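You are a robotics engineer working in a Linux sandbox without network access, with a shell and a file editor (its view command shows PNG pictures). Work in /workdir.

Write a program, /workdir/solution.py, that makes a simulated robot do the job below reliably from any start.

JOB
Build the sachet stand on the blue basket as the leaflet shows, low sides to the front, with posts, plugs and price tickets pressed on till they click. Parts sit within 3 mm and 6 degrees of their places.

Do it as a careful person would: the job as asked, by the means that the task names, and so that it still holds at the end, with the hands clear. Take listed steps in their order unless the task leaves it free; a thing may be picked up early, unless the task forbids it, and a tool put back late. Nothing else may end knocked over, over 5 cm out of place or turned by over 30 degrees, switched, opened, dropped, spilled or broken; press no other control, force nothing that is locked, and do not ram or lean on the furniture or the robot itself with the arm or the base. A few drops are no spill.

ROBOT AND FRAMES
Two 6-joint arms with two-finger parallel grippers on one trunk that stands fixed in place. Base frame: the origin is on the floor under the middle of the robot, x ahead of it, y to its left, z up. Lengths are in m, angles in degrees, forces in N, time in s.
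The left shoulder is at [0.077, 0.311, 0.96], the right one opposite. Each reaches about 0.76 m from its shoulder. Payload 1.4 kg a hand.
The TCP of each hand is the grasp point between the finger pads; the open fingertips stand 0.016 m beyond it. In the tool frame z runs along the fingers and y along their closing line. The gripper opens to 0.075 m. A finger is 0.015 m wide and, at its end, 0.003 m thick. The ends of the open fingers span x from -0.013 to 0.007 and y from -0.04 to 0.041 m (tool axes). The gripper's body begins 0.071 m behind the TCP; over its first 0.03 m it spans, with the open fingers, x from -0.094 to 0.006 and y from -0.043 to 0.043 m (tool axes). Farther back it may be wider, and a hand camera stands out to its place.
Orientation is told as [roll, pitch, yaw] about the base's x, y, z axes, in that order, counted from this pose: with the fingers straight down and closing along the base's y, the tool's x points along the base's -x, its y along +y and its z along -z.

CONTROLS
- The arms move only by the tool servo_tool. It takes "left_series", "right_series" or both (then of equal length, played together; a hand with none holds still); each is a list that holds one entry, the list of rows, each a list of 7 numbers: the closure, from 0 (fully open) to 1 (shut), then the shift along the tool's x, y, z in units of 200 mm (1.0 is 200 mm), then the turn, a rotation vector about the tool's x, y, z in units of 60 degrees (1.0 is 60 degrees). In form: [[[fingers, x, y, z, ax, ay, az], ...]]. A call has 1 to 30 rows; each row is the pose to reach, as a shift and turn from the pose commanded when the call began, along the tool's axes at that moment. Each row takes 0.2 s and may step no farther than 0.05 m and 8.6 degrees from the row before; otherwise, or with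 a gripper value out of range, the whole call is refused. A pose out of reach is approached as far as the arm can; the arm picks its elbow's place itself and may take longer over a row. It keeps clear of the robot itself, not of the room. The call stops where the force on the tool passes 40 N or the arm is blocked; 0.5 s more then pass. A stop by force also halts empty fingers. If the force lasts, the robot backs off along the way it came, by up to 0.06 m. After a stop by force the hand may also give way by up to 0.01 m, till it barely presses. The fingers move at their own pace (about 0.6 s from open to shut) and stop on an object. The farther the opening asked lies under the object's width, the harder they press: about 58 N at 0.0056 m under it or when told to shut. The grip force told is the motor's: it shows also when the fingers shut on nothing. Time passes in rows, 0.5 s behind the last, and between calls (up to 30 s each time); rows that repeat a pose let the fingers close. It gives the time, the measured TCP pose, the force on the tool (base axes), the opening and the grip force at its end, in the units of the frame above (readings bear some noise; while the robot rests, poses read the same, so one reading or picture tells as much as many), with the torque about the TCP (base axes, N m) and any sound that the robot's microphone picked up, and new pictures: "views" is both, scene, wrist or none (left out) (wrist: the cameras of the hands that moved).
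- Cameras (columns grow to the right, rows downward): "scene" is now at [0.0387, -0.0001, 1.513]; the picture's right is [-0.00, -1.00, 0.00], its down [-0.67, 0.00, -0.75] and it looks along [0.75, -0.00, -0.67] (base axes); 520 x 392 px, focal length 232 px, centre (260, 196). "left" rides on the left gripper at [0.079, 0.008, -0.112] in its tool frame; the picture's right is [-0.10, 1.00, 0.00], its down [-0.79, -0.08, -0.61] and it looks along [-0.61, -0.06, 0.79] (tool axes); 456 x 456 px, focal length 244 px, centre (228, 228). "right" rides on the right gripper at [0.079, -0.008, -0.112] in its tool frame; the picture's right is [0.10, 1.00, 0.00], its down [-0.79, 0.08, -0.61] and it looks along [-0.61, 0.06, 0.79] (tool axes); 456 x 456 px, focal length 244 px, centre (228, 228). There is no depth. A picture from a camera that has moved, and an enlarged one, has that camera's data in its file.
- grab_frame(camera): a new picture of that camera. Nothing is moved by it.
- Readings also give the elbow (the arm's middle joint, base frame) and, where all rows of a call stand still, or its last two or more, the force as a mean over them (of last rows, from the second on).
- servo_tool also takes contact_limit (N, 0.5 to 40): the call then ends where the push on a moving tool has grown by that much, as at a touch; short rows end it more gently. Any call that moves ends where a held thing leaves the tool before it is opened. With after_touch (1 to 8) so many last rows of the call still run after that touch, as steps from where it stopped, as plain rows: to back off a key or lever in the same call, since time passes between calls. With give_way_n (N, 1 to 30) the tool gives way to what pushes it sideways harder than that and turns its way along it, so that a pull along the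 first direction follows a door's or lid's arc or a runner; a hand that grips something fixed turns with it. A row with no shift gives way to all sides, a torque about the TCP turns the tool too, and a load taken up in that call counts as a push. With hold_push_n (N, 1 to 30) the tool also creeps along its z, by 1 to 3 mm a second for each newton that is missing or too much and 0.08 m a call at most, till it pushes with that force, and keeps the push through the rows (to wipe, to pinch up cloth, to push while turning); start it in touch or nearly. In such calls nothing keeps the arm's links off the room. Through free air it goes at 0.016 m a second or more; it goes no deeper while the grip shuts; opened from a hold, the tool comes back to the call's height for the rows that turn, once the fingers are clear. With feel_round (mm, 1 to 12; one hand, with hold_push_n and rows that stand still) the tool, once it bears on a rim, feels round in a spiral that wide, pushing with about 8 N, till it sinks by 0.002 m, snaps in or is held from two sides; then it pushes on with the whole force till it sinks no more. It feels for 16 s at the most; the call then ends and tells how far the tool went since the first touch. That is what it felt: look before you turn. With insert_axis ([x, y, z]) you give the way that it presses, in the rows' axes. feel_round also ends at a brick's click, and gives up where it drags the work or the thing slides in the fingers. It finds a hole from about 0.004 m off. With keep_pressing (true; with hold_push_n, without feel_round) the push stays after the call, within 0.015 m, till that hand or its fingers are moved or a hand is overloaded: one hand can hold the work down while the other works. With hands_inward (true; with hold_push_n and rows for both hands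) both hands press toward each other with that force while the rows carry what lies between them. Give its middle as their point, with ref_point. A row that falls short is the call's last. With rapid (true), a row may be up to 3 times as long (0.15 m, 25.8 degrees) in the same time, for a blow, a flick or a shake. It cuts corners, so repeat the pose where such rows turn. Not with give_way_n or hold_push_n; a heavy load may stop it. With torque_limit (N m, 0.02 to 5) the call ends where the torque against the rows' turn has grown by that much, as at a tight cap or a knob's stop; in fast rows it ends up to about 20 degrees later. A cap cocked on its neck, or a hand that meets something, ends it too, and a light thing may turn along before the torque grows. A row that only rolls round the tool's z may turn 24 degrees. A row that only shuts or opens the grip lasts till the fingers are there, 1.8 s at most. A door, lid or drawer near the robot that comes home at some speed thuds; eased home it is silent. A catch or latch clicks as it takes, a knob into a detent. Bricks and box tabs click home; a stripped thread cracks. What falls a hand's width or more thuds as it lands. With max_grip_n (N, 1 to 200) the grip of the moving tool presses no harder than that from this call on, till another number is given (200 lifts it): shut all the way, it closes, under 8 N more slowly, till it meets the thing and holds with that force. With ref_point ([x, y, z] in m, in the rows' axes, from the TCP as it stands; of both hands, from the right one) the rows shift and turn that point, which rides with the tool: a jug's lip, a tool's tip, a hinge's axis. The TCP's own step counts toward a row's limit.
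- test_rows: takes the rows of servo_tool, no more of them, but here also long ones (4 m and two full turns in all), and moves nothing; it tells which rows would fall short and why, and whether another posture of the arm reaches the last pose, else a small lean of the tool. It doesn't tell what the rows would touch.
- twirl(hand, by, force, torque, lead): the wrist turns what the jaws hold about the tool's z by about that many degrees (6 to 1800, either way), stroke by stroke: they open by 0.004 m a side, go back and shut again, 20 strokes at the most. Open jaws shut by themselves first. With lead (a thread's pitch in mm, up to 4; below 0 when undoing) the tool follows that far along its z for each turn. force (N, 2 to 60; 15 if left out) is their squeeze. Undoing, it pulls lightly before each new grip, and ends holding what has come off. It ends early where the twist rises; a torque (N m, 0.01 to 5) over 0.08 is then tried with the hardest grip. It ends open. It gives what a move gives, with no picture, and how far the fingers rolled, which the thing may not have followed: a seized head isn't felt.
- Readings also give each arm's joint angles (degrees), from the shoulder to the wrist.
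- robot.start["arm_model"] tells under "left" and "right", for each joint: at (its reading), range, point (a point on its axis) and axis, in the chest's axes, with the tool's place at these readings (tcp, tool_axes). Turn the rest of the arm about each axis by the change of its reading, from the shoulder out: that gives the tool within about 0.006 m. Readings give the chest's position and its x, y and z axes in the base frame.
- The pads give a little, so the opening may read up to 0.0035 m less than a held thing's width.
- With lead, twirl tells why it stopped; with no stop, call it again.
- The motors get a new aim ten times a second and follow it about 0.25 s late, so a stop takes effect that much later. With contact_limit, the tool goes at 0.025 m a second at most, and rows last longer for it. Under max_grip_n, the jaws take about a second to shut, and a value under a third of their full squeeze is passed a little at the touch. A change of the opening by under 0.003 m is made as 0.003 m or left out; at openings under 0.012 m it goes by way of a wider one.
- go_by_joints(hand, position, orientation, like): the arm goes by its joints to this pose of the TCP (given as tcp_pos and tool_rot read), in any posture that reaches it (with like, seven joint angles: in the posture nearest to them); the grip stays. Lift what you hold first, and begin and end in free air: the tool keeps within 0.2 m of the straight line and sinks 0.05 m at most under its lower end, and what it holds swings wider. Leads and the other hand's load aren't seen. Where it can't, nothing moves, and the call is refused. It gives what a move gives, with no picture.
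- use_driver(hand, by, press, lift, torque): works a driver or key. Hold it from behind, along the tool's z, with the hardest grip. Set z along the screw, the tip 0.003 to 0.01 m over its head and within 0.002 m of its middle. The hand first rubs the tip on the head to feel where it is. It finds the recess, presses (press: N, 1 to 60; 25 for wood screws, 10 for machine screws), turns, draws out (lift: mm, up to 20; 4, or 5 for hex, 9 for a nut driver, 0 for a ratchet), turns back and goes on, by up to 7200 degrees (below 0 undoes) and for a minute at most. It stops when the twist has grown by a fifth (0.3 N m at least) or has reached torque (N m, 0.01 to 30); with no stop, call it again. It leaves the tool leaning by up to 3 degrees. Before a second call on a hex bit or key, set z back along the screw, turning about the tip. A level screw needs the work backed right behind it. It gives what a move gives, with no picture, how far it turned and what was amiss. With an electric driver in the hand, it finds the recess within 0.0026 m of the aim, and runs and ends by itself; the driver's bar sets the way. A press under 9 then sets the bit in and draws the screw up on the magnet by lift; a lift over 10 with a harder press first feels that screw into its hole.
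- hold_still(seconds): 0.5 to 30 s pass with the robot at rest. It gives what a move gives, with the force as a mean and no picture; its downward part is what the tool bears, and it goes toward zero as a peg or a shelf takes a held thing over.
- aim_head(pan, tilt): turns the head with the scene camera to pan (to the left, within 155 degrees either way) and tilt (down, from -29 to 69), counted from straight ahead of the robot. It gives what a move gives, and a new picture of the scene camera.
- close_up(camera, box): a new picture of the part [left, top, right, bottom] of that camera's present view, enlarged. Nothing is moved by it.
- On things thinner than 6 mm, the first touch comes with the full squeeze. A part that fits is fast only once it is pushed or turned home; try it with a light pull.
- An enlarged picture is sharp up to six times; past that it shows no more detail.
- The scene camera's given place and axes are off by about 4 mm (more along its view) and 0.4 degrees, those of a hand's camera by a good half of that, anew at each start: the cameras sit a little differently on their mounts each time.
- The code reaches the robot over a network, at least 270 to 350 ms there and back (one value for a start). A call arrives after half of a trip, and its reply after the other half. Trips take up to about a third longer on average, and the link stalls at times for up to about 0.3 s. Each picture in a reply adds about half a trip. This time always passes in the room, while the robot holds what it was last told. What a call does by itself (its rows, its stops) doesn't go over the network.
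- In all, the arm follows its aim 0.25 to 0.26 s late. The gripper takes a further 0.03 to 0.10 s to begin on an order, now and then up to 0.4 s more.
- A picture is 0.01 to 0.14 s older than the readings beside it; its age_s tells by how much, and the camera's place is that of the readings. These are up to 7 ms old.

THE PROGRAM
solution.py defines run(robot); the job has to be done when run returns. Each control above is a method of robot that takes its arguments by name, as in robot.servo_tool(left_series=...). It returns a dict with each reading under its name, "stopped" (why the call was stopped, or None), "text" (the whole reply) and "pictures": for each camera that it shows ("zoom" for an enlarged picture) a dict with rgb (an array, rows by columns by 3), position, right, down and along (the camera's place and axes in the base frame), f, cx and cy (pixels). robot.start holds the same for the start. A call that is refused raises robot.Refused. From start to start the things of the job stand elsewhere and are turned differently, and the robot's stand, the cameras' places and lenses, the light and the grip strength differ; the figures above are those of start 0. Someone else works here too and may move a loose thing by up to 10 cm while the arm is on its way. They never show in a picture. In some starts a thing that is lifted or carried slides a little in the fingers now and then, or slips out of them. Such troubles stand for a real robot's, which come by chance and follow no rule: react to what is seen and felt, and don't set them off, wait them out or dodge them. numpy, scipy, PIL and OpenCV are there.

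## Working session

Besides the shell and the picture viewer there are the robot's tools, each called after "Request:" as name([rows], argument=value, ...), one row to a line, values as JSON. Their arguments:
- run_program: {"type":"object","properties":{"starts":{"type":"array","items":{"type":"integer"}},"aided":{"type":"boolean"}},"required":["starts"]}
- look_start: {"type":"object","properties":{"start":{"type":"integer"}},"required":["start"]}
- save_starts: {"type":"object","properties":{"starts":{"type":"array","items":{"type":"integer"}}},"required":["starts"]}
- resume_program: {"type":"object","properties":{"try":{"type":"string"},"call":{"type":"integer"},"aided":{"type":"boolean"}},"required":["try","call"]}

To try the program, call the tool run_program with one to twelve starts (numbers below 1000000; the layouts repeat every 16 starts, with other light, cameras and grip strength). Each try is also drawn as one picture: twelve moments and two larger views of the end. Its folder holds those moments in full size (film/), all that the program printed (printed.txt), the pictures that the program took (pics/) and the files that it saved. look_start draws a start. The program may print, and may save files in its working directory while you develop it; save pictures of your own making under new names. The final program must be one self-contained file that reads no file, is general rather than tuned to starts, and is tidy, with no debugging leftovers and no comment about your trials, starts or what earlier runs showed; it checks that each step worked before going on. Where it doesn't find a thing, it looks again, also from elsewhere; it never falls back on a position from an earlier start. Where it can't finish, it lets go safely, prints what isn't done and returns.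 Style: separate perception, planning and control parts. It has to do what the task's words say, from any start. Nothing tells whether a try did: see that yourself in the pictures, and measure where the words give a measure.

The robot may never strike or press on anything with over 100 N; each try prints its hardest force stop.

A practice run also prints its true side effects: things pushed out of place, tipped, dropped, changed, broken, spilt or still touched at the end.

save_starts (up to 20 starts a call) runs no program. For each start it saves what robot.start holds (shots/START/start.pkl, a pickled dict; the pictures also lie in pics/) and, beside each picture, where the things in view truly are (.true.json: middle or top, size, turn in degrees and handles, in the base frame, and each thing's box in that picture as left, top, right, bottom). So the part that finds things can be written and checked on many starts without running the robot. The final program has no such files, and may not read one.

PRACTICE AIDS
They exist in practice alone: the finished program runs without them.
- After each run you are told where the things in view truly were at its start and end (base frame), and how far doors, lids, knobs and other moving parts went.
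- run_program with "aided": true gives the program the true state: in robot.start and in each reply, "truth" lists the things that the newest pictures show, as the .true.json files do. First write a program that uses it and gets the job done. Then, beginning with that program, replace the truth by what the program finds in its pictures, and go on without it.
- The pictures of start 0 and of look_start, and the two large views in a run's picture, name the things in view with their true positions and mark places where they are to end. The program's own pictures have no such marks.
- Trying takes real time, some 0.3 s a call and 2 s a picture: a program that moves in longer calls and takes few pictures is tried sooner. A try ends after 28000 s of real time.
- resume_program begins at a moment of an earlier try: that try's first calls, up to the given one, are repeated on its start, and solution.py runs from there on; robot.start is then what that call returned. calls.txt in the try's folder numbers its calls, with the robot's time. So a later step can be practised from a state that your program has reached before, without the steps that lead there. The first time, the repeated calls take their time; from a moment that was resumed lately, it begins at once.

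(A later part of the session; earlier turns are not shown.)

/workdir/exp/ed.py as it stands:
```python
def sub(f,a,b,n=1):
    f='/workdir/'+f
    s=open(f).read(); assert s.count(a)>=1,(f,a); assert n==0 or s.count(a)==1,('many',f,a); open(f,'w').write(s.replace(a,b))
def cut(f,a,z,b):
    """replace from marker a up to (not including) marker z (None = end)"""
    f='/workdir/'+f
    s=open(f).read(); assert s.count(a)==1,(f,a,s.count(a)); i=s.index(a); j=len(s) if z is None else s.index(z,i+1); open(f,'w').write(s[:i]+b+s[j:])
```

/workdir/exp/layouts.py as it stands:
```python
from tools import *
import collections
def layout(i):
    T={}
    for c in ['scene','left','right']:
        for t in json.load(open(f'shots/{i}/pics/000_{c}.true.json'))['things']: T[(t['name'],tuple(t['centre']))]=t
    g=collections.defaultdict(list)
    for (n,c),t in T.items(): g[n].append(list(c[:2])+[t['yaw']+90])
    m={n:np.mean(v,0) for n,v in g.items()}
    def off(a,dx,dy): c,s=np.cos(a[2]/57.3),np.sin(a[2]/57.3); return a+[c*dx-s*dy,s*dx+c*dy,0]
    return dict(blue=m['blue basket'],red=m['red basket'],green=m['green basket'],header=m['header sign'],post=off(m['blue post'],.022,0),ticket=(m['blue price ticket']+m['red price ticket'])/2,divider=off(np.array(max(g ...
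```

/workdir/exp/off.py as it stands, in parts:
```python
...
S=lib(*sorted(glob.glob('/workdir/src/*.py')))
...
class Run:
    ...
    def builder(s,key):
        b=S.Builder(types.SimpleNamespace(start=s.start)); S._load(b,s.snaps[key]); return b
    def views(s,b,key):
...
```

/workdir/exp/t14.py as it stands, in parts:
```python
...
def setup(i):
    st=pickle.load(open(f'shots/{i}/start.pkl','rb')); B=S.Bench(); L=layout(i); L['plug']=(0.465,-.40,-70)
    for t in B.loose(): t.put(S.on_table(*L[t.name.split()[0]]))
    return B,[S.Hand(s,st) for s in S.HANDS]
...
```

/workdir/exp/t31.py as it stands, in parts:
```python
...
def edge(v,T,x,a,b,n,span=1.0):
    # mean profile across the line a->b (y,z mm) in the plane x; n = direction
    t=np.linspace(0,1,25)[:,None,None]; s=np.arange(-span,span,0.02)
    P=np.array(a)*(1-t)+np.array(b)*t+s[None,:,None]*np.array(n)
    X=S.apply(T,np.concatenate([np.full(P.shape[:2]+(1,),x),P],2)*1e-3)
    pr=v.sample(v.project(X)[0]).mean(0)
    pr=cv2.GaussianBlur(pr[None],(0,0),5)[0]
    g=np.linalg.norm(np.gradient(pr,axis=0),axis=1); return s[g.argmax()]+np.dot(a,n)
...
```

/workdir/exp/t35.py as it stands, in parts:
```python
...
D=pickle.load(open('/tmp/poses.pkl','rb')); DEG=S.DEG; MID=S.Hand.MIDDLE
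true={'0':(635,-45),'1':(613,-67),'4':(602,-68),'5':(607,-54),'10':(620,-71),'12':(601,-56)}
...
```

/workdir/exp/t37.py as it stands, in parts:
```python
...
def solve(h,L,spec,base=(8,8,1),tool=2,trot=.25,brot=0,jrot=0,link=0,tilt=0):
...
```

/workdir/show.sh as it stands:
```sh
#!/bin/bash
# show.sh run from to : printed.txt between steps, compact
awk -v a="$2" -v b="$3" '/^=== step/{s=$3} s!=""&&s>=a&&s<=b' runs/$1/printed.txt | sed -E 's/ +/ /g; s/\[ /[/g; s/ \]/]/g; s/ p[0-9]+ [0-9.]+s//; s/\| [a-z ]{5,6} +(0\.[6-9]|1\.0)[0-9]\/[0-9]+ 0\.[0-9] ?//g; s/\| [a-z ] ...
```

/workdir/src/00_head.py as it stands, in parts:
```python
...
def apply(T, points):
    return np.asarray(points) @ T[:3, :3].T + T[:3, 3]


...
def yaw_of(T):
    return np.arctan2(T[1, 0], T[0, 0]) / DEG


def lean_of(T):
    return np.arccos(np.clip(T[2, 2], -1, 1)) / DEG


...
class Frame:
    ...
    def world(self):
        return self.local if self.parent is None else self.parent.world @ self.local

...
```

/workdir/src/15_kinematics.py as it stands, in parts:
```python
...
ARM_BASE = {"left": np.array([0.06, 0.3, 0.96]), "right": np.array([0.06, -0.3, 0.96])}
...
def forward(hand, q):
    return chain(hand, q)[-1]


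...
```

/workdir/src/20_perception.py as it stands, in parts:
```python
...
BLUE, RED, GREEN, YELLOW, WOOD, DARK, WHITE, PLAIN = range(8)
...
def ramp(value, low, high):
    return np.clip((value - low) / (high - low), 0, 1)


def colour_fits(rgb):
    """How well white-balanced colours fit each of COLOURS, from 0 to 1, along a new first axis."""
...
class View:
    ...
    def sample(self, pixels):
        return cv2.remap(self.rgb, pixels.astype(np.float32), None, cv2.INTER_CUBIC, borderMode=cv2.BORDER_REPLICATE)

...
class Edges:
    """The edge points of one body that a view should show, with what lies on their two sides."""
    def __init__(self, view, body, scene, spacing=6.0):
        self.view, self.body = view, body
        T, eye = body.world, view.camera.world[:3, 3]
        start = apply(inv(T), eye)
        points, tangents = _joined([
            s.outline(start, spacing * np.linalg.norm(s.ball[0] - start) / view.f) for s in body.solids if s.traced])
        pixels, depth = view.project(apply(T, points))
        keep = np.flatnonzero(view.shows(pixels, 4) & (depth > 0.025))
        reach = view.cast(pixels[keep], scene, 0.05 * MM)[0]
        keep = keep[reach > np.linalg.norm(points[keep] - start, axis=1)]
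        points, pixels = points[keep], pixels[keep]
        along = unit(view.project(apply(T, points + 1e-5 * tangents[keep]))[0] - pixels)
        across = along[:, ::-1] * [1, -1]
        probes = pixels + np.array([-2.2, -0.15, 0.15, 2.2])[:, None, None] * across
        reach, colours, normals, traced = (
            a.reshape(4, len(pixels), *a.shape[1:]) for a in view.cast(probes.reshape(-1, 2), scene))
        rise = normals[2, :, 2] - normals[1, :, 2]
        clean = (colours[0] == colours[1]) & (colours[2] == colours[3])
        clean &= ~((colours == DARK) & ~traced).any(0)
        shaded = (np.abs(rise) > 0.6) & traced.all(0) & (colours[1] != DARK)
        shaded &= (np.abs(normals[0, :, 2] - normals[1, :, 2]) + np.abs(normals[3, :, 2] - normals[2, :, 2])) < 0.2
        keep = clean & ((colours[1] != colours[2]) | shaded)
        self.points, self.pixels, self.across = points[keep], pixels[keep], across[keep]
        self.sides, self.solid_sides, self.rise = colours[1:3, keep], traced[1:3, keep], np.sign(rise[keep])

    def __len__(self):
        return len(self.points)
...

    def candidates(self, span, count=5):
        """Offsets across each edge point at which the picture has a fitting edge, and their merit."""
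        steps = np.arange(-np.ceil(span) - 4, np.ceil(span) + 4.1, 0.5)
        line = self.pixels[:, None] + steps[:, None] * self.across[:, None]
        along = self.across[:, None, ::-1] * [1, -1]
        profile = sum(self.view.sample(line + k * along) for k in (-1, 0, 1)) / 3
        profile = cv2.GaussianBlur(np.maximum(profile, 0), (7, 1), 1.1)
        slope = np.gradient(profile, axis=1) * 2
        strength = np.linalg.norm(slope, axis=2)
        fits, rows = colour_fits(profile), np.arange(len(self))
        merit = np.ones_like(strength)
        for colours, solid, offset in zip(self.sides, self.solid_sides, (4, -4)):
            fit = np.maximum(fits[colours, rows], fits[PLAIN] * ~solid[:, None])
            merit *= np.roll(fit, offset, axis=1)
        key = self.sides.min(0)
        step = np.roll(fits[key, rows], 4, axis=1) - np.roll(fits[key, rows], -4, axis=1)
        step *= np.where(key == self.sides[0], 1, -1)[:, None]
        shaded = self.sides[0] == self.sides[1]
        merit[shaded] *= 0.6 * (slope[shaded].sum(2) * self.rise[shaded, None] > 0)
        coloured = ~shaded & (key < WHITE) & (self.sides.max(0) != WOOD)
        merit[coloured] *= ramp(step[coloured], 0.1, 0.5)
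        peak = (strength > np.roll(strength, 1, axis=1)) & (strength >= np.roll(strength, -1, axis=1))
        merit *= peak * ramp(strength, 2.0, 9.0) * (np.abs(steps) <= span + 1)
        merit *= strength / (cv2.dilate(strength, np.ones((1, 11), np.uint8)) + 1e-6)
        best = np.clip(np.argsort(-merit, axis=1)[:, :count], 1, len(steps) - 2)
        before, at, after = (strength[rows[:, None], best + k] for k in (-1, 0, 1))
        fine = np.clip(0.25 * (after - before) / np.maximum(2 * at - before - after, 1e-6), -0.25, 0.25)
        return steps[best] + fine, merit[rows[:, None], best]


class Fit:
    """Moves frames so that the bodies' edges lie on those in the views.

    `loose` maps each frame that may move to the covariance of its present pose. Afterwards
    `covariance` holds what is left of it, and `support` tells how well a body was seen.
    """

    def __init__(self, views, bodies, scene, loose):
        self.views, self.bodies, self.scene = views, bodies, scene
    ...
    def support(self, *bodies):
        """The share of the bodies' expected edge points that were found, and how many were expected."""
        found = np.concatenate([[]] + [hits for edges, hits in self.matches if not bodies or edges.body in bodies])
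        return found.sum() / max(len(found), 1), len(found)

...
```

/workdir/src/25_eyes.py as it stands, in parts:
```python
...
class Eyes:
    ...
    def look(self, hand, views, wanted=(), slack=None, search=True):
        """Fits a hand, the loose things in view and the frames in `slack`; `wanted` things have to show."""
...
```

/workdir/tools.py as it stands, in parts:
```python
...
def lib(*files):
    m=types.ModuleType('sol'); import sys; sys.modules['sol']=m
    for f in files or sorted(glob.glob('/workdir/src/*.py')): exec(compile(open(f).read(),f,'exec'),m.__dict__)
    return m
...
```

```bash
cd /workdir && cat exp/t35.py | head -30; cat > exp/t38.py <<'E'
from t37 import *
import itertools
for spec in (dict(off=2.5),dict(off=2.5,slope=.7),dict(off=2.5,slope=.3),dict(off=2.5,sag=1.5),dict(off=2.5,slope=.3,sag=1.5),dict(off=2.5,slope=.7,sag=1.5)):
    for kw in (dict(tilt=.7),dict(tilt=.7,base=(15,8,2)),dict(tilt=.7,base=(15,8,2),tool=1,trot=0)):
        out=[solve(h,L,spec,**kw) for (run,h),L in D.items()]; print(spec,kw,np.mean([o[2] for o in out],0),round(sum(o[3] for o in out)))
for (run,h),L in D.items():
    x,n,r,c=solve(h,L,dict(off=2.5,slope=.3,sag=1.5),tilt=.7,base=(15,8,2)); print(run[9:],h[0],len(L),'off',(x[:6]*2.5).round(1),'slope',(x[6:12]*.3).round(1),'sag',(x[12:15]*1.5).round(1),'base',(x[15:18]*[15,8,2]).round(),'tool',(x[18:21]*2).round(1),(x[21:24]*.25).round(2),'tilt',(x[-2:]*.7).round(2))
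E
time ./py exp/t38.py
```

```text
from off import *
D=pickle.load(open('/tmp/poses.pkl','rb')); DEG=S.DEG; MID=S.Hand.MIDDLE
true={'0':(635,-45),'1':(613,-67),'4':(602,-68),'5':(607,-54),'10':(620,-71),'12':(601,-56)}
W=np.r_[[1/.7e-3]*3,[1/(.12*DEG)]*3]
def feats(h,q,load,spec):
    lev=np.sin(np.cumsum(q[1:4]))*[.26,.25,.2]; I=np.eye(6)
    F=dict(off=I*DEG,slope=np.diag(q-MID)*DEG,sag=I[:,1:4]*np.cumsum(lev[::-1])[::-1]*DEG,quad=np.diag((q-MID)**2)*DEG)
    for k in (1,2,3,5): F['s%d'%k]=np.c_[np.diag(np.sin(k*q)),np.diag(np.cos(k*q))]*DEG
    return np.hstack([F[k]*s for k,s in spec.items()])
def solve(h,L,spec,base=(8,8,1),tool=2):
    n=feats(h,L[0][0],0,spec).shape[1]; x=np.zeros(n+9)
    for it in range(3):
        A=[];y=[]
        for q,T,load,_ in L:
            F=feats(h,q,load,spec); qq=q+F@x[:n]; P=S.pose(None,x[n:n+3]*base*1e-3)@S.forward(h,qq)@S.from_vector(x[n+3:]*np.r_[[tool*1e-3]*3,[.25*DEG]*3])
            A.append(np.c_[S.jacobian(h,qq)@F,np.r_[P[:3,:3].T*base*1e-3,np.zeros((3,3))],np.diag(np.r_[[tool*1e-3]*3,[.25*DEG]*3])]*W[:,None]); y.append(S.to_vector(S.inv(P)@T)*W)
        A=np.vstack(A)/2;y=np.concatenate(y)/2; H=A.T@A+np.eye(len(x)); dx=np.linalg.solve(H,A.T@y-x); x+=dx
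    r=y-A@dx
    return x,n,(r.reshape(-1,6)*2).std(0)*[.7,.7,.7,.12,.12,.12],r@r+x@x+np.linalg.slogdet(H)[1]
if __name__=='__main__':
  for spec in (dict(off=2.5),dict(off=2.5,sag=1.5),dict(off=2.5,slope=.7),dict(off=2.5,slope=.7,sag=1.5),dict(off=2.5,s1=.7,sag=1.5),dict(off=2.5,slope=.7,sag=1.5,s2=.3),dict(off=2.5,slope=.7,sag=1.5,s5=.1)):
    out=[solve(h,L,spec) for (run,h),L in D.items()]; print(spec,np.mean([o[2] for o in out],0),round(sum(o[3] for o in out)))
  for (run,h),L in D.items():
    x,n,r,c=solve(h,L,dict(off=2.5,slope=.7,sag=1.5)); print(run[9:],h[0],len(L),'off',(x[:6]*2.5).round(1),'sl',(x[6:12]*.7).round(1),'sag',(x[12:15]*1.5).round(1),'base',(x[15:18]*[8,8,1]).round(),'true',(D[run,'right'][0][3]*1e3-true.get(run[9:],np.nan)).round(),'tool',(x[18:21]*2).round(1))
{'off': 2.5} {'tilt': 0.7} [0.7  0.95 0.76 0.16 0.13 0.14] 3410
{'off': 2.5} {'tilt': 0.7, 'base': (15, 8, 2)} [0.66 0.94 0.74 0.15 0.14 0.13] 3324
{'off': 2.5} {'tilt': 0.7, 'base': (15, 8, 2), 'tool': 1, 'trot': 0} [0.68 0.95 0.76 0.16 0.14 0.13] 3379
{'off': 2.5, 'slope': 0.7} {'tilt': 0.7} [0.56 0.9  0.6  0.14 0.09 0.11] 3079
{'off': 2.5, 'slope': 0.7} {'tilt': 0.7, 'base': (15, 8, 2)} [0.55 0.89 0.59 0.14 0.09 0.1 ] 3023
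{'off': 2.5, 'slope': 0.7} {'tilt': 0.7, 'base': (15, 8, 2), 'tool': 1, 'trot': 0} [0.56 0.9  0.6  0.14 0.1  0.1 ] 3029
{'off': 2.5, 'slope': 0.3} {'tilt': 0.7} [0.56 0.9  0.61 0.14 0.09 0.11] 3004
{'off': 2.5, 'slope': 0.3} {'tilt': 0.7, 'base': (15, 8, 2)} [0.54 0.89 0.6  0.14 0.09 0.11] 2947
{'off': 2.5, 'slope': 0.3} {'tilt': 0.7, 'base': (15, 8, 2), 'tool': 1, 'trot': 0} [0.55 0.9  0.61 0.14 0.09 0.11] 2953
{'off': 2.5, 'sag': 1.5} {'tilt': 0.7} [0.59 0.91 0.62 0.15 0.09 0.13] 3049
{'off': 2.5, 'sag': 1.5} {'tilt': 0.7, 'base': (15, 8, 2)} [0.57 0.9  0.62 0.15 0.09 0.12] 2994
{'off': 2.5, 'sag': 1.5} {'tilt': 0.7, 'base': (15, 8, 2), 'tool': 1, 'trot': 0} [0.57 0.92 0.64 0.16 0.09 0.12] 3017
{'off': 2.5, 'slope': 0.3, 'sag': 1.5} {'tilt': 0.7} [0.57 0.9  0.58 0.14 0.09 0.11] 3001
{'off': 2.5, 'slope': 0.3, 'sag': 1.5} {'tilt': 0.7, 'base': (15, 8, 2)} [0.54 0.89 0.58 0.14 0.08 0.11] 2945
{'off': 2.5, 'slope': 0.3, 'sag': 1.5} {'tilt': 0.7, 'base': (15, 8, 2), 'tool': 1, 'trot': 0} [0.54 0.9  0.59 0.14 0.09 0.11] 2941
{'off': 2.5, 'slope': 0.7, 'sag': 1.5} {'tilt': 0.7} [0.56 0.89 0.58 0.14 0.09 0.11] 3082
{'off': 2.5, 'slope': 0.7, 'sag': 1.5} {'tilt': 0.7, 'base': (15, 8, 2)} [0.54 0.89 0.57 0.13 0.09 0.1 ] 3027
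{'off': 2.5, 'slope': 0.7, 'sag': 1.5} {'tilt': 0.7, 'base': (15, 8, 2), 'tool': 1, 'trot': 0} [0.54 0.9  0.58 0.14 0.09 0.1 ] 3023
0 l 79 off [0.  0.1 1.  1.7 0.4 2.3] slope [-0.1  0.3 -0.1 -0.1  0.1 -0.3] sag [ 0.5 -0.1  1.4] base [17. -0.  5.] tool [-0.3 -0.4 -1. ] [0.14 0.15 0.03] tilt [ 0.14 -0.93]
0 r 36 off [-0.6 -0.2  0.2  0.3 -1.5 -0.8] slope [ 0.   0.2  0.1 -0.1 -0.4 -0.2] sag [ 1.  -0.   0.1] base [ 5. -2.  2.] tool [-0.5  0.6 -1.1] [-0.06  0.15 -0.02] tilt [-0.36 -0.81]
1 r 74 off [ 0.2 -0.2  0.6  0.5  1.2 -2.6] slope [ 0.   0.2  0.1 -0.1 -0.3 -0.2] sag [ 1.3 -0.5  0.3] base [11.  2.  6.] tool [-0.5 -0.3 -1.5] [-0.07  0.13 -0.02] tilt [-0.1  -1.06]
1 l 37 off [-0.2  0.7 -0.7  5.6 -0.7 -3.1] slope [ 0.3  0.2 -0.3  0.  -0.2 -0.4] sag [ 0.  -0.7  1.6] base [23. -3.  1.] tool [ 1.3  1.7 -2.6] [-0.09  0.14 -0.05] tilt [-0.71 -0.46]
4 r 129 off [ 0.1 -0.1  1.   3.   1.2 -0.4] slope [-0.   0.1 -0.2 -0.1 -0.1 -0.1] sag [ 1.1 -0.8  2.3] base [10.  0.  3.] tool [-0.6  0.8 -1.3] [-0.14  0.19 -0.01] tilt [-0.19 -0.92]
4 l 34 off [-0.3 -2.4  2.6 -5.6  0.6  1.9] slope [ 0.2  0.4 -0.2 -0.2 -0.  -0.2] sag [ 2.1 -0.1 -0.8] base [-18.   2.   2.] tool [-0.7  0.4 -1.1] [ 0.15 -0.14  0.01] tilt [ 0.02 -0.2 ]
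5 r 101 off [-0.1  0.6  0.1  3.  -0.9  2.1] slope [ 0.2  0.2 -0.3 -0.4 -0.4 -0.1] sag [-0.2  0.9  0.4] base [23.  1.  3.] tool [-0.4 -2.1 -2.3] [0.37 0.11 0.05] tilt [ 0.04 -0.8 ]
5 l 66 off [-0.3 -0.4  0.5 -3.4 -0.7 -0.3] slope [-0.   0.4 -0.2 -0.2  0.   0.1] sag [ 0.3 -0.6 -1.2] base [-6.  1.  3.] tool [ 1.7  1.9 -0.3] [ 0.05  0.11 -0.03] tilt [-0.09 -0.08]
10 r 99 off [ 0.8  0.1  0.6  2.8  2.1 -1.8] slope [-0.  -0.1 -0.1 -0.1  0.  -0.2] sag [ 1.2 -0.9  1.1] base [9. 1. 5.] tool [ 0.5  0.5 -1.2] [ 0.    0.22 -0.02] tilt [-0.26 -1.27]
10 l 26 off [ 0.6 -0.7  0.9 -1.2  1.  -2. ] slope [ 0.   0.3 -0.1 -0.2 -0.3 -0.1] sag [ 0.7 -0.3  0.1] base [-13.   1.   1.] tool [-0.4 -0.6 -1.5] [ 0.09 -0.   -0.01] tilt [ 0.27 -0.6 ]
12 l 63 off [ 0.3 -0.2  1.1  0.1 -0.4 -2.5] slope [ 0.   0.1 -0.1 -0.1 -0.1 -0.1] sag [ 0.7 -0.4  0.4] base [ 3. -1.  4.] tool [ 0.  -0.1 -1.9] [ 0.24  0.02 -0.02] tilt [ 0.23 -0.76]
12 r 55 off [ 0.8 -1.   0.6 -4.4 -0.5 -3.8] slope [ 0.   0.4  0.1  0.  -0.2 -0.1] sag [ 1.5 -0.   0.3] base [-14.  -7.  -0.] tool [-0.4 -0.3 -1.3] [ 0.15  0.09 -0.03] tilt [-0.44 -0.38]
3 r 104 off [-0.1  0.3  0.   1.4  0.1  2.5] slope [ 0.   0.2  0.1  0.  -0.6 -0.2] sag [ 0.8 -0.   0.9] base [ 9. -1.  5.] tool [-0.9 -0.  -0.9] [-0.05  0.05  0.03] tilt [-0.08 -0.96]
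3 l 32 off [ 0.4 -0.5  0.6 -1.5  0.7 -0.4] slope [ 0.1  0.2 -0.1 -0.1 -0.2 -0.2] sag [ 0.6 -0.1  0.1] base [-2.  0.  1.] tool [ 0.3  0.  -1.7] [ 0.08  0.03 -0.  ] tilt [ 0.1  -0.42]
real	0m49.928s
user	0m48.402s
sys	0m0.123s
```

```bash
cd /workdir && for r in 014_start2 014_start14 014_start1 014_start0 014_start10 014_start12 014_start4 014_start5; do echo $r; grep -B1 "not where it was" runs/$r/printed.txt | grep -E "^ +fit|not where" | cut -c1-60 | paste - - | awk '{print $1,$5,$(NF-7),$(NF-6)}' | tr '\n' ';'; echo; done
```

```text
014_start2
fit042 0.77/1370 post is;fit055 0.79/1371 post is;fit067 0.79/1374 post is;fit079 0.80/1373 post is;fit091 0.79/1329 post is;raise not the blue;raise not the blue;
014_start14
fit037 0.75/1313 post is;fit049 0.76/1344 post is;fit062 0.76/1339 post is;fit076 0.40/1254 post is;
014_start1
fit151 0.60/1116 header is;fit179 0.40/222 header is;fit192 0.39/220 header is;fit201 0.40/222 header is;fit210 0.39/218 header is;raise not the yellow;raise not the yellow;
014_start0
fit165 0.79/310 ticket is;fit192 0.78/313 ticket is;fit219 0.78/307 ticket is;fit246 0.79/309 ticket is;raise not the green;
014_start10

014_start12

014_start4

014_start5
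fit127 0.18/205 basket is;
```

```bash
cd /workdir && cat > exp/p1.py <<'E'
from ed import *
f='src/20_perception.py'
cut(f,'    def candidates(self','class Fit:','''    def candidates(self, span, count=5):
        """Offsets across each edge point at which the picture has a fitting edge, and their merit."""
        steps = np.arange(-np.ceil(span) - 5, np.ceil(span) + 5.1, 0.5)
        line = self.pixels[:, None] + steps[:, None] * self.across[:, None]
        along = self.across[:, None, ::-1] * [1, -1]
        profile = sum(self.view.sample(line + k * along) for k in (-1, 0, 1)) / 3
        profile = cv2.GaussianBlur(np.maximum(profile, 0), (7, 1), 1.1)
        slope = np.gradient(profile, axis=1) * 2
        strength = np.linalg.norm(slope, axis=2)
        merit = self._colouring(colour_fits(profile))
        merit[self.shaded] *= 0.6 * (slope[self.shaded].sum(2) * self.rise[self.shaded, None] > 0)
        peak = (strength > np.roll(strength, 1, axis=1)) & (strength >= np.roll(strength, -1, axis=1))
        merit *= peak * ramp(strength, 2.0, 9.0) * (np.abs(steps) <= span + 1)
        merit *= strength / (cv2.dilate(strength, np.ones((1, 11), np.uint8)) + 1e-6)
        best = np.clip(np.argsort(-merit, axis=1)[:, :count], 1, len(steps) - 2)
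        before, at, after = (np.take_along_axis(strength, best + k, 1) for k in (-1, 0, 1))
        fine = np.clip(0.25 * (after - before) / np.maximum(2 * at - before - after, 1e-6), -0.25, 0.25)
        return steps[best] + fine, np.take_along_axis(merit, best, 1)

    def _colouring(self, fits):
        """How well the colours 2 to 4 pixels before and behind each step suit the edge."""
        rows, key = np.arange(len(self)), self.sides.min(0)
        first, second = (np.maximum(fits[colours, rows], fits[PLAIN] * ~solid[:, None])
                         for colours, solid in zip(self.sides, self.solid_sides))
        keyed = fits[key, rows] * np.where(key == self.sides[0], 1, -1)[:, None]

        def beside(values, side):
            return np.max([np.roll(values, side * k, axis=1) for k in (4, 6, 8)], axis=0)

        sides = beside(first, 1) * beside(second, -1)
        step = ramp(beside(keyed, 1) + beside(-keyed, -1), 0.15, 0.7)
        coloured = ~self.shaded & (key < WHITE) & (self.sides.max(0) != WOOD)
        return np.where(coloured[:, None], step * (0.3 + 0.7 * sides), sides)


''')
sub(f,'''traced.all(0) & (colours[1] != DARK)
''','''(normals[1:3, :, 2].max(0) > 0.6) & traced.all(0) & (colours[1] != DARK)
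''')
sub(f,'''np.sign(rise[keep])
''','''np.sign(rise[keep])
        self.shaded = self.sides[0] == self.sides[1]
''')
sub(f,'''        found = np.concatenate([[]] + [hits for edges, hits in self.matches if not bodies or edges.body in bodies])
''','''        found = np.concatenate([[]] + [hits[~e.shaded] for e, hits in self.matches if not bodies or e.body in bodies])
''')
E
cp -r src bak/src_015a; ./py exp/p1.py
cat > exp/t39.py <<'E'
from off import *
import time,random
O=lib(*sorted(glob.glob('/workdir/bak/src_015a/*.py')))
new=S.Edges.candidates
def one(R,key,show=None):
    out=[]
    for cand in (O.Edges.candidates,new):
        S.Edges.candidates=cand
        b=R.builder(key); h,V=R.views(b,key); T0=h.world.copy()
        fit=b.eyes.look(h,V,search=False,slack={h.grip:b.FRESH_GRIP})
        out.append((fit,b,h))
    f0,f1=out[0][0],out[1][0]
    print(R.run,key,'%.2f/%d -> %.2f/%d'%(*f0.support(),*f1.support()),'d',(out[0][2].world-out[1][2].world)[:3,3]*1e3,' '.join('%s %.2f>%.2f/%d'%(y.name.replace(' ','')[:9],f0.support(x)[0],*f1.support(y)) for x,y in zip(f0.bodies,f1.bodies) if f1.support(y)[1]>40 and min(f0.support(x)[0],f1.support(y)[0])<.65))
    return out
if __name__=='__main__':
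  for run,keys in (('014_start2',['fit042','fit055']),('014_start14',['fit037','fit049'])):
    R=Run(run)
    for k in keys: one(R,k)
  random.seed(1)
  for run in ('014_start4','014_start5','014_start10','014_start12'):
    R=Run(run)
    for k in random.sample([k for k in R.snaps if k[:3]=='fit'],5): one(R,k)
E
time ./py exp/t39.py
```

```text
014_start2 fit042 0.77/822 -> 0.93/817 d [ 0.05  0.   -0.01] bluepost 0.33>0.91/151
014_start2 fit055 0.80/830 -> 0.93/830 d [-0.   -0.01  0.02] bluepost 0.44>0.92/170
014_start14 fit037 0.76/807 -> 0.90/807 d [-0.11 -0.05  0.04] bluepost 0.44>0.88/138
014_start14 fit049 0.75/835 -> 0.89/837 d [-0.15 -0.07  0.06] bluepost 0.46>0.83/149 whitedivi 0.61>0.70/94
014_start4 fit051 0.89/840 -> 0.97/841 d [-0.02 -0.02  0.02] 
014_start4 fit188 0.89/157 -> 0.92/157 d [0. 0. 0.] 
014_start4 fit033 0.96/333 -> 0.97/333 d [-0.01 -0.01  0.02] 
014_start4 fit095 0.96/252 -> 0.98/250 d [ 0.01 -0.    0.01] 
014_start4 fit047 0.88/1263 -> 0.94/1265 d [-0.   -0.01  0.01] dividerra 0.64>0.76/138
014_start5 fit161 0.91/707 -> 0.97/709 d [ 0.03 -0.01 -0.01] whitedivi 0.51>0.98/54
014_start5 fit269 0.81/1084 -> 0.90/1086 d [-0.1  -0.07  0.08] whitedivi 0.63>0.71/191
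014_start5 fit150 0.88/639 -> 0.96/640 d [-0.02  0.    0.03] whitedivi 0.51>0.96/51
014_start5 fit155 0.70/432 -> 0.79/422 d [ 0.02  0.   -0.04] 
014_start5 fit234 0.61/185 -> 0.78/184 d [ 0.1  -0.09 -0.08] yellowhea 0.57>0.79/111
014_start10 fit113 0.75/284 -> 0.87/285 d [ 0.14 -0.12 -0.09] 
014_start10 fit069 0.80/192 -> 0.89/192 d [ 0.    0.01 -0.01] 
014_start10 fit040 0.93/880 -> 0.97/879 d [-0.03  0.01  0.02] 
014_start10 fit166 0.84/511 -> 0.91/511 d [-0.11 -0.06  0.02] whitedivi 0.46>1.00/58
014_start10 fit023 0.97/853 -> 0.98/852 d [ 0.01 -0.04 -0.  ] 
014_start12 fit124 0.74/276 -> 0.92/276 d [0.01 0.04 0.04] yellowhea 0.57>0.82/44
014_start12 fit135 0.89/406 -> 0.93/404 d [-0.03 -0.02  0.02] 
014_start12 fit016 0.85/509 -> 0.93/509 d [ 0.1  -0.06 -0.04] dividerra 0.50>0.94/64
014_start12 fit139 0.75/382 -> 0.88/380 d [-0.03  0.02 -0.  ] bluebaske 0.62>0.96/52
014_start12 fit093 0.93/943 -> 0.97/940 d [-0.02  0.   -0.  ] 
real	1m28.706s
user	1m23.009s
sys	0m0.528s
```

```bash
cd /workdir && ./show.sh 014_start1 16 16 | head -24; ./show.sh 014_start10 16 16 | grep -v "^ fit" | head -24; ./show.sh 014_start12 16 16 | grep -v "^ fit" | head; cat exp/t17.py; cat exp/jl.py
```

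```text
=== step 16 yellow header call 714 time 1659.0 cpu 199
 hold left yellow header tilt 68 hd -45 [-8 103 58] q [-16 80 38 -9 26 14]
 fit147 c721 0.50/415 | left [9.2 -5.1 0.8][0.8 1.2 -0.5] | blue b 0.26/211 0.7 | header 0.74/204 2.9
 settle 3 [0.7 0 -1.5] [-0.1 -0.3 0.1]
 fit148 c726 0.31/421 | left [2.6 -2.1 0.2][0.3 0.3 -0.1] | blue b 0.16/181 0.8 | header 0.43/240 1.0
 settle 8 [0.7 0.3 2.4] [-0.1 0.1 0]
 width 0.0147
 fit149 c736 0.18/394 | left [1.3 -0.7 0.1][0.1 0.1 0] | blue b 0.16/173 0.7 | header 0.18/125 0.4 | grip [-1.3 -0.3 -0.4][0.4 -0.7 -0.3] 0.21/96
 fit150 c741 0.60/1117 | left [-0.1 -2.1 0.3][0.5 -0.1 0.2] | blue b 0.71/863 2.0 | header 0.11/123 0.5 | grip [0.5 0 -0.3][-0.2 -1 0.5] 0.24/120
 fit151 c741 0.60/1116 | left [-0.1 -2.1 0.3][0.5 -0.1 0.2] | blue b 0.71/862 2.0 | header 0.11/123 0.6 | grip [0.7 -0.1 -1.2][-0.2 -1 0.6] 0.23/120
the yellow header is not where it was; looking again
 fit152 c747 0.83/604 | blue b 0.83/604 2.3
 fit153 c747 0.00/0 
 fit154 c748 1.00/110 | post r 1.00/110 1.0
 fit155 c748 0.97/143 | ticket 0.97/143 1.6
 fit156 c748 0.88/239 
 fit157 c749 0.91/88 | plug r 0.91/88 1.0
 fit158 c749 0.42/92 | header 0.42/92 3.7
 fit159 c749 0.42/92 | header 0.42/92 1.1
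 fit160 c749 0.34/76 | header 0.34/76 2.0
 fit161 c749 0.44/70 | header 0.44/70 3.7
 fit162 c749 0.00/0 
 fit163 c749 0.86/1941 | scene camera [0 0.3 0.3][0 0 0] | blue b 0.83/880 1.0 | post r 1.00/158 1.2 | ticket 0.97/281 1.0 
 fit164 c752 0.00/0 
=== step 16 yellow header call 904 time 2040.1 cpu 255
 hold left blue pillar tilt 68 hd 0 [-9 0 4] q [-34 50 103 -38 -21 -7]
 settle 1 [0.9 0.8 -0.2] [-0.4 0 0.1]
 settle 1 [-0.6 -0.8 0.5] [0.2 0.2 -0.1]
 width 0.0171
no hand can take the yellow header; looking again
 survey: missing []
=== step 16 yellow header call 931 time 2162.5 cpu 315
 hold left blue pillar tilt 68 hd 0 [-9 0 4] q [-41 54 94 -34 -16 -5]
 settle 1 [0.1 0.3 0.7] [-0.2 -0.5 -0.1]
 settle 1 [0.9 -0.5 0] [0.3 0 0.1]
 width 0.0168
 hold right yellow header tilt 72 hd -30 [-12 102 58] q [29 82 38 -12 26 12]
there is no free way for the right hand; looking again
 survey: missing []
=== step 16 yellow header call 956 time 2287.7 cpu 376
 hold right yellow header tilt 72 hd -30 [-12 102 58] q [29 82 37 -12 26 12]
there is no free way for the right hand; looking again
 survey: missing []
=== step 16 yellow header call 962 time 2347.4 cpu 446
 hold right yellow header tilt 72 hd -30 [-12 102 58] q [29 82 37 -11 26 12]
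there is no free way for the right hand; looking again
 survey: missing []
=== step 16 yellow header call 968 time 2405.9 cpu 515
=== step 16 yellow header call 746 time 1749.0 cpu 247
no hand can take the yellow header; looking again
 survey: missing ['header rack']
=== step 16 yellow header call 760 time 1788.2 cpu 275
no hand can take the yellow header; looking again
 survey: missing ['header rack']
=== step 16 yellow header call 774 time 1827.7 cpu 302
no hand can take the yellow header; looking again
 survey: missing ['header rack']
=== step 16 yellow header call 788 time 1865.4 cpu 328
from t14 import *
def route(h,B,part,Ta,Tb,w):
    h.q=h.joints_for(Ta); h.width=w; h._place(); car=B.group(h)
    t=time.time(); r=S.plan_route(S.Sweep(h,w,[x for x in B.things if x not in car],car),Tb)
    return 'route %s %.1fs'%(len(r) if r else None,time.time()-t)
for i in map(int,sys.argv[1:]):
    B,H=setup(i)
    for kind,col,car,at in S.leaflet_steps():
        c=B.baskets[car]; seat=S.shift_mm(*at)
        part=sorted([t for t in B.things if t.kind==kind and t.colour==col and not t.rides_on(B.stand)],key=lambda t:t.world[1,3])[0]
        if kind in('basket','header'):
            t0=time.time(); p=S.plan_move(part,c.world@seat,H,B.things); o=[i,part.name,desc(p if p.hand else None,part,c.world@seat,B)]
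            sl=S.plan_help(part,c,seat,H,B,p.cost)
            if sl.handle:
                b=sl.handle.parent; o+=['slide',b.name,np.round((sl.goal-b.world)[:2,3]*1e3),sl.plan.hand.side,'y%d'%(sl.handle.local[1,3]*1e3),round(180-S.lean_of(sl.plan.grasp)),'%.1f'%sl.cost]
                b.put(sl.goal); p=S.plan_move(part,c.world@seat,H,B.things); o+=[desc(p,part,c.world@seat,B)]
            if kind=='header' and p.hand: o+=['hd%d'%S.yaw_of(p.grasp@S.pose(S.turn('y',180))),'y%d'%(p.grasp[1,3]*1e3)]
            o+=['%.0fs'%(time.time()-t0)]
            if p.hand:
                h=p.hand; T=part.world@p.grasp; h.q=h.joints_for(T); h._place(); part.attach(h.grip)
                o+=[route(h,B,part,S.shift_mm(0,0,43)@T,S.shift_mm(0,0,38)@c.world@seat@p.grasp,S.KINDS[kind].width*1e-3)]
            print(*o,flush=True)
        part.attach(c); part.local=seat
from tools import *
import sys
S=lib(*sorted(glob.glob('src/[012]*.py')))
np.set_printoptions(suppress=True,precision=2,linewidth=200,floatmode='fixed',sign=' ')
def joints(run,h):
    st,L=pickle.load(open(f'runs/{run}/log.pkl','rb')); C=S.read_pose(st,h); out=[]
    for i,(n,kw,r) in enumerate(L):
        if n=='go_by_joints' and kw['hand']==h:
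            C=S.pose(S.Rotation.from_euler('xyz',kw['orientation'],degrees=True).as_matrix()@S.FINGERS_DOWN,kw['position']); P=[C]
        elif n=='servo_tool' and h+'_series' in kw:
            P=[C@S.from_vector(np.array(w[1:])*np.repeat([.2,60*S.DEG],3)) for w in kw[h+'_series'][0]]; C=P[-1]
            if r['stopped']: C=S.read_pose(r,h)
        elif n=='hold_still': P=[C]
        else: continue
        out.append((i+1,np.array([S.inverse(h,T) for T in P])/S.DEG,S.inverse(h,S.read_pose(r,h))/S.DEG,r))
    return out
if __name__=='__main__':
    J=joints(sys.argv[1],sys.argv[2]); a,b=map(int,sys.argv[3:5]); q0=None
    for i,c,q,r in J:
        if a<=i<=b:
            if q0 is None: q0=q; print(q0)
            print(i,len(c),'cmd',c[-1]-q0,'q',q-q0,'lead',c[-1]-q,r[sys.argv[2]+'_force'])
```

```bash
cd /workdir && cat exp/t14.py | head -30; cat > exp/t40.py <<'E'
from t14 import *
for i in range(16):
    B,H=setup(i); hd=[t for t in B.things if t.kind=='header'][0]; T=hd.world
    o=[]
    for h in H:
        for e in (95,-95):
            p=S.apply(T,(0,e*1e-3,0)); d=p-S.ARM_BASE[h.side]; rel=np.degrees(np.arctan2(d[1],d[0]))-S.yaw_of(T)
            o.append('%s%s %3.0f/%3.0f'%(h.side[0].upper(),'l' if e>0 else 'r',np.hypot(*d[:2])*1e3,-rel*np.sign(e)))
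    print(i,(T[:2,3]*1e3).round(),round(S.yaw_of(T)),'stand',(B.stand.world[:2,3]*1e3).round(),round(S.yaw_of(B.stand.world)),*o,sep='\t')
E
./py exp/t40.py
```

```text
from layouts import *
import sys
S=lib(*sorted(glob.glob('src/[0123]*.py')))
def setup(i):
    st=pickle.load(open(f'shots/{i}/start.pkl','rb')); B=S.Bench(); L=layout(i); L['plug']=(0.465,-.40,-70)
    for t in B.loose(): t.put(S.on_table(*L[t.name.split()[0]]))
    return B,[S.Hand(s,st) for s in S.HANDS]
def desc(p,part,seat,B):
    if p is None: return 'NONE'
    k=S.KINDS[part.kind]; sw=S.Sweep(p.hand,k.opening*1e-3,[t for t in B.things if not t.rides_on(part)])
    Ts=[part.world@p.source_turn@p.grasp,seat@p.seat_turn@p.grasp]
    return '%s%d/%.0f'%(p.hand.side[0],round(180-S.lean_of(p.grasp)),p.cost)+('(%s)'%','.join('%d:%.1f'%(S.joint_room(p.hand.joints_for(T)),sw.room(T)) for T in Ts) if p.cost>9 else '')
if __name__=='__main__':
  for i in range(16):
    B,H=setup(i); out=[]; t0=time.time()
    for kind,col,car,at in S.leaflet_steps():
        c=B.baskets[car]; seat=c.world@S.shift_mm(*at)
        ps=sorted([t for t in B.things if t.kind==kind and t.colour==col and not t.rides_on(B.stand)],key=lambda t:t.world[1,3])
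        part=ps[0]; p=S.plan_move(part,seat,H,B.things); out.append(kind[:2]+':'+desc(p,part,seat,B))
        part.attach(c); part.put(seat)
    print(i,'%.0fs'%(time.time()-t0),' '.join(out),flush=True)
0	[769. -43.]	0	stand	[635. -45.]	-7	Ll 751/ 19	Lr 833/-32	Rl 792/-26	Rr 727/ 13
1	[750. -63.]	1	stand	[613. -67.]	15	Ll 739/ 22	Lr 830/-35	Rl 764/-25	Rr 706/ 11
2	[775. -50.]	-9	stand	[641. -47.]	1	Ll 774/ 10	Lr 829/-23	Rl 807/-34	Rr 717/ 22
3	[ 759. -108.]	6	stand	[593. -50.]	7	Ll 757/ 30	Lr 869/-41	Rl 746/-17	Rr 716/  2
4	[784. -83.]	-17	stand	[602. -68.]	0	Ll 807/  4	Lr 842/-17	Rl 812/-39	Rr 708/ 27
5	[745. -36.]	7	stand	[607. -54.]	7	Ll 715/ 27	Lr 819/-39	Rl 763/-21	Rr 717/  7
6	[758. -50.]	0	stand	[637. -45.]	4	Ll 743/ 20	Lr 828/-33	Rl 779/-26	Rr 715/ 13
7	[757. -55.]	-4	stand	[641. -74.]	2	Ll 750/ 16	Lr 824/-29	Rl 781/-30	Rr 707/ 16
8	[740. -52.]	1	stand	[622. -45.]	4	Ll 725/ 22	Lr 815/-34	Rl 760/-26	Rr 699/ 12
9	[763. -76.]	8	stand	[622. -78.]	-4	Ll 745/ 30	Lr 857/-41	Rl 760/-17	Rr 728/  2
10	[789. -93.]	29	stand	[620. -71.]	1	Ll 750/ 53	Lr 910/-61	Rl 742/  6	Rr 785/-20
11	[736. -70.]	-1	stand	[609. -71.]	3	Ll 731/ 21	Lr 819/-34	Rl 752/-27	Rr 688/ 12
12	[782. -77.]	8	stand	[601. -56.]	-3	Ll 763/ 30	Lr 873/-41	Rl 776/-16	Rr 746/  2
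13	[763. -63.]	1	stand	[643. -43.]	-4	Ll 751/ 22	Lr 840/-34	Rl 776/-24	Rr 719/ 10
14	[771. -46.]	2	stand	[617. -63.]	12	Ll 751/ 22	Lr 839/-34	Rl 789/-24	Rr 732/ 11
15	[776. -77.]	-18	stand	[621. -76.]	3	Ll 799/  3	Lr 831/-16	Rl 809/-41	Rr 699/ 29
```

```bash
cd /workdir && cat > exp/t38.py <<'E'
from t37 import *
spec=dict(off=2.5,slope=.3)
for kw in (dict(base=(15,8,3)),dict(base=(2,2,2)),dict(base=(2,2,2),jrot=2.5),dict(base=(2,2,2),link=10),dict(base=(2,2,2),trot=2.5,tool=8),dict(base=(2,2,2),trot=2.5,tool=8,link=10,jrot=2.5),dict(base=(15,3,3),link=3),dict(base=(15,3,3))):
    out=[solve(h,L,spec,tilt=.7,**kw) for (run,h),L in D.items()]; print(kw,np.mean([o[2] for o in out],0),round(sum(o[3] for o in out)))
for (run,h),L in D.items():
    E=np.array([(T-S.forward(h,q))[:3,3]*1e3 for q,T,*_ in L]); t=np.array([180-S.lean_of(T) for q,T,*_ in L])
    print(run[9:],h[0],'tilt<35',E[t<35].mean(0).round(),'35-55',E[(t>35)&(t<55)].mean(0).round(),'>55',E[t>55].mean(0).round() if (t>55).any() else '', 'world',(D[run,'right'][0][3]*1e3-true.get(run[9:],np.nan)).round())
E
time ./py exp/t38.py 2>&1 | grep -v Warn
```

```text
  print(run[9:],h[0],'tilt<35',E[t<35].mean(0).round(),'35-55',E[(t>35)&(t<55)].mean(0).round(),'>55',E[t>55].mean(0).round() if (t>55).any() else '', 'world',(D[run,'right'][0][3]*1e3-true.get(run[9:],np.nan)).round())
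  ret = um.true_divide(
{'base': (15, 8, 3)} [0.54 0.88 0.6  0.14 0.09 0.1 ] 2924
{'base': (2, 2, 2)} [0.58 0.92 0.62 0.14 0.1  0.12] 3343
{'base': (2, 2, 2), 'jrot': 2.5} [0.56 0.92 0.63 0.13 0.09 0.11] 3479
{'base': (2, 2, 2), 'link': 10} [0.54 0.94 0.57 0.14 0.08 0.12] 3430
{'base': (2, 2, 2), 'trot': 2.5, 'tool': 8} [0.58 0.92 0.62 0.14 0.1  0.12] 3534
{'base': (2, 2, 2), 'trot': 2.5, 'tool': 8, 'link': 10, 'jrot': 2.5} [0.53 0.93 0.57 0.13 0.08 0.12] 3740
{'base': (15, 3, 3), 'link': 3} [0.53 0.88 0.56 0.13 0.08 0.1 ] 2949
{'base': (15, 3, 3)} [0.54 0.88 0.6  0.14 0.09 0.1 ] 2904
0 l tilt<35 [ 3.  4. -6.] 35-55 [  5.   7. -10.] >55 [  4.   3. -11.] world [1. 0.]
0 r tilt<35 [nan nan nan] 35-55 [ 2. -3. -3.] >55 [ 2. -5. -5.] world [1. 0.]
1 r tilt<35 [ 5. -4. -2.] 35-55 [ 5. -2. -2.] >55 [ 6. -3. -4.] world [ 6. -2.]
1 l tilt<35 [  1.   6. -10.] 35-55 [  3.   3. -16.] >55  world [ 6. -2.]
4 r tilt<35 [-7. -7. -9.] 35-55 [ -5.  -7. -12.] >55 [ -3.  -6. -18.] world [-6. -3.]
4 l tilt<35 [-8. -6.  9.] 35-55 [-9. -7. 10.] >55 [-13.  -4.  13.] world [-6. -3.]
5 r tilt<35 [ 7. -5. -7.] 35-55 [  8.  -2. -10.] >55 [ 10.  -5. -17.] world [7. 4.]
5 l tilt<35 [ 4. -1.  6.] 35-55 [ 3. -1.  8.] >55 [ 0.  0. 12.] world [7. 4.]
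10 r tilt<35 [-7. -7. -7.] 35-55 [ -7.  -3. -10.] >55 [ -3.  -5. -17.] world [-8.  1.]
10 l tilt<35 [-13.   1.   2.] 35-55 [-14.   1.   3.] >55 [-14.   2.   2.] world [-8.  1.]
12 l tilt<35 [-2.  2. -2.] 35-55 [-3.  2. -2.] >55 [-4.  2. -2.] world [-3.  2.]
12 r tilt<35 [nan nan nan] 35-55 [-7.  4.  9.] >55 [-12.   6.  12.] world [-3.  2.]
3 r tilt<35 [ 1. -4. -3.] 35-55 [ 1. -3. -5.] >55 [ 1. -2. -6.] world [nan nan]
3 l tilt<35 [-0. -1.  2.] 35-55 [-1. -0.  4.] >55  world [nan nan]
real	0m20.973s
user	0m20.411s
sys	0m0.098s
```

```bash
cd /workdir && ./py exp/jl.py 014_start1 left 722 736 | cut -c1-175; ./show.sh 014_start4 16 16 | grep -E "hold|settle|width" | head -8;  ./show.sh 014_start5 16 16 | grep -E "hold|width" | head; ./py -c "
import pickle
s=pickle.load(open('shots/0/start.pkl','rb'))
print([(j['range']) for j in s['arm_model']['right']['joints']] if 'joints' in s['arm_model']['right'] else s['arm_model']['right'])"
```

```text
[-15.64  79.18  32.08  -3.19  26.15  14.12]
722 15 cmd [ 0.01  1.16 -0.18 -0.45 -0.01 -0.25] q [ 0.00  0.00  0.00  0.00  0.00  0.00] lead [ 0.01  1.16 -0.18 -0.45 -0.01 -0.25] [-5.1, 1.5, 1.4]
723 9 cmd [-0.21 -1.27  1.41 -1.33 -0.78 -0.28] q [-0.14 -0.01 -0.18  0.12 -0.23 -0.01] lead [-0.07 -1.26  1.59 -1.45 -0.55 -0.26] [6.8, -1.8, -1.0]
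724 6 cmd [-0.22 -1.53  2.31 -2.00 -0.92 -0.07] q [-0.17 -0.11  1.45 -1.50 -0.55 -0.04] lead [-0.06 -1.41  0.87 -0.49 -0.37 -0.03] [7.6, -2.8, -1.6]
725 10 cmd [-0.31  3.39  0.70 -3.93 -0.98  0.17] q [-0.19  2.80  0.04 -2.79 -0.71  0.03] lead [-0.13  0.59  0.66 -1.14 -0.27  0.13] [-6.4, 3.0, 2.3]
727 11 cmd [ 0.14  5.25 -2.55 -2.02 -0.50  0.29] q [ 0.07  3.84 -1.15 -2.79 -0.54  0.12] lead [ 0.06  1.41 -1.40  0.77  0.04  0.17] [-6.4, 1.9, 1.5]
728 5 cmd [-0.12  5.67 -2.34 -3.48 -0.82  0.10] q [-0.07  4.75 -2.04 -3.89 -0.57  0.11] lead [-0.05  0.92 -0.31  0.41 -0.25 -0.01] [1.7, -0.2, 0.9]
729 8 cmd [-0.13  3.51 -0.66 -3.06 -1.08  0.09] q [-0.05  4.54 -0.86 -3.39 -0.81  0.05] lead [-0.07 -1.03  0.20  0.33 -0.27  0.04] [8.1, -2.1, -2.6]
730 5 cmd [-0.16  3.47 -2.09 -2.10 -1.08 -0.12] q [-0.06  4.48 -4.34 -1.20 -0.76  0.05] lead [-0.10 -1.01  2.25 -0.91 -0.31 -0.17] [2.6, -0.2, 0.0]
731 10 cmd [-0.19  2.94  0.46 -4.51 -1.15 -0.02] q [-0.13  3.95  0.33 -4.13 -0.87  0.01] lead [-0.06 -1.01  0.13 -0.38 -0.29 -0.03] [8.1, -2.5, -2.8]
732 9 cmd [-0.08  4.58 -2.03 -2.39 -1.01 -0.02] q [-0.03  4.40 -2.97 -2.15 -0.76  0.01] lead [-0.06  0.18  0.94 -0.24 -0.25 -0.04] [1.4, 0.2, 0.2]
733 8 cmd [-0.16  3.45  0.35 -3.84 -1.09  0.15] q [-0.09  4.55 -0.29 -3.50 -0.70  0.07] lead [-0.07 -1.10  0.64 -0.34 -0.40  0.07] [7.1, -1.2, -1.9]
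734 9 cmd [ 0.00  4.88 -2.66 -2.00 -0.57 -0.06] q [-0.04  4.50 -2.46 -2.02 -0.76  0.04] lead [ 0.05  0.39 -0.20  0.03  0.19 -0.10] [2.8, 0.2, 0.5]
735 2 cmd [ 0.00  4.88 -2.66 -2.00 -0.57 -0.06] q [-0.02  4.49 -2.00 -2.86 -0.59  0.02] lead [ 0.02  0.39 -0.66  0.86  0.02 -0.09] [-4.8, 0.7, 0.7]
 hold right yellow header tilt 64 hd 55 [-5 -102 58] q [3 73 50 -6 -32 -16]
 settle 7 [-0.3 -0.3 -0.5] [-0.1 0.3 0.3]
 settle 7 [-0.4 0.3 0] [-0.2 0.2 0.1]
 width 0.0146
 settle 2 [-0.3 0.1 0.9] [0 0.1 0.1]
 settle c1058 [-0.4 0.1 17.4] [0.1 0 0] F [6.7 -0.8 0.5]
 settle 1 [-1.3 0.7 -0.2] [0.2 -0.2 -0.3]
 settle c1066 [-1.7 0.6 16.4] [-0.4 0 -0.1] F [7.9 0.9 1.6]
 hold left blue pillar tilt 68 hd 0 [-9 0 4] q [-29 46 113 -44 -4 -1]
 width 0.0166
 hold left yellow header tilt 72 hd -50 [-6 103 57] q [-13 81 41 -8 27 10]
 width 0.0148
{'at': [32.22, 17.42, 0.0, 88.28, 73.66, 89.5, 31.94], 'range': [[-148.0, 173.0], [-88.0, 118.0], [0.0, 0.0], [2.0, 175.0], [-88.0, 88.0], [2.0, 178.0], [-118.0, 118.0]], 'point': [[0.06, -0.3, -0.0409], [0.0769, -0.2893, 0.0], [0.0769, -0.2893, 0.0], [0.1438, -0.2472, 0.2519], [0.357, -0.1128, 0.2434], [0.3912, -0.0913, 0.1698], [0.3579, -0.1119, 0.1341]], 'axis': [[0.0, 0.0, 1.0], [-0.5332, 0.846, 0.0], [0.0, 0.0, 0.0], [-0.5332, 0.846, 0.0], [-0.5332, 0.846, 0.0], [-0.846, -0.5331, -0.0111], [0.0047, 0.0134, -0.9999]], 'slides': [False, False, False, False, False, False, False], 'tcp': [0.3145, -0.1104, 0.0029], 'tool_axes': [[-1.0, -0.0048, -0.0048], [-0.0049, 0.9999, 0.0133], [0.0047, 0.0134, -0.9999]]}
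```

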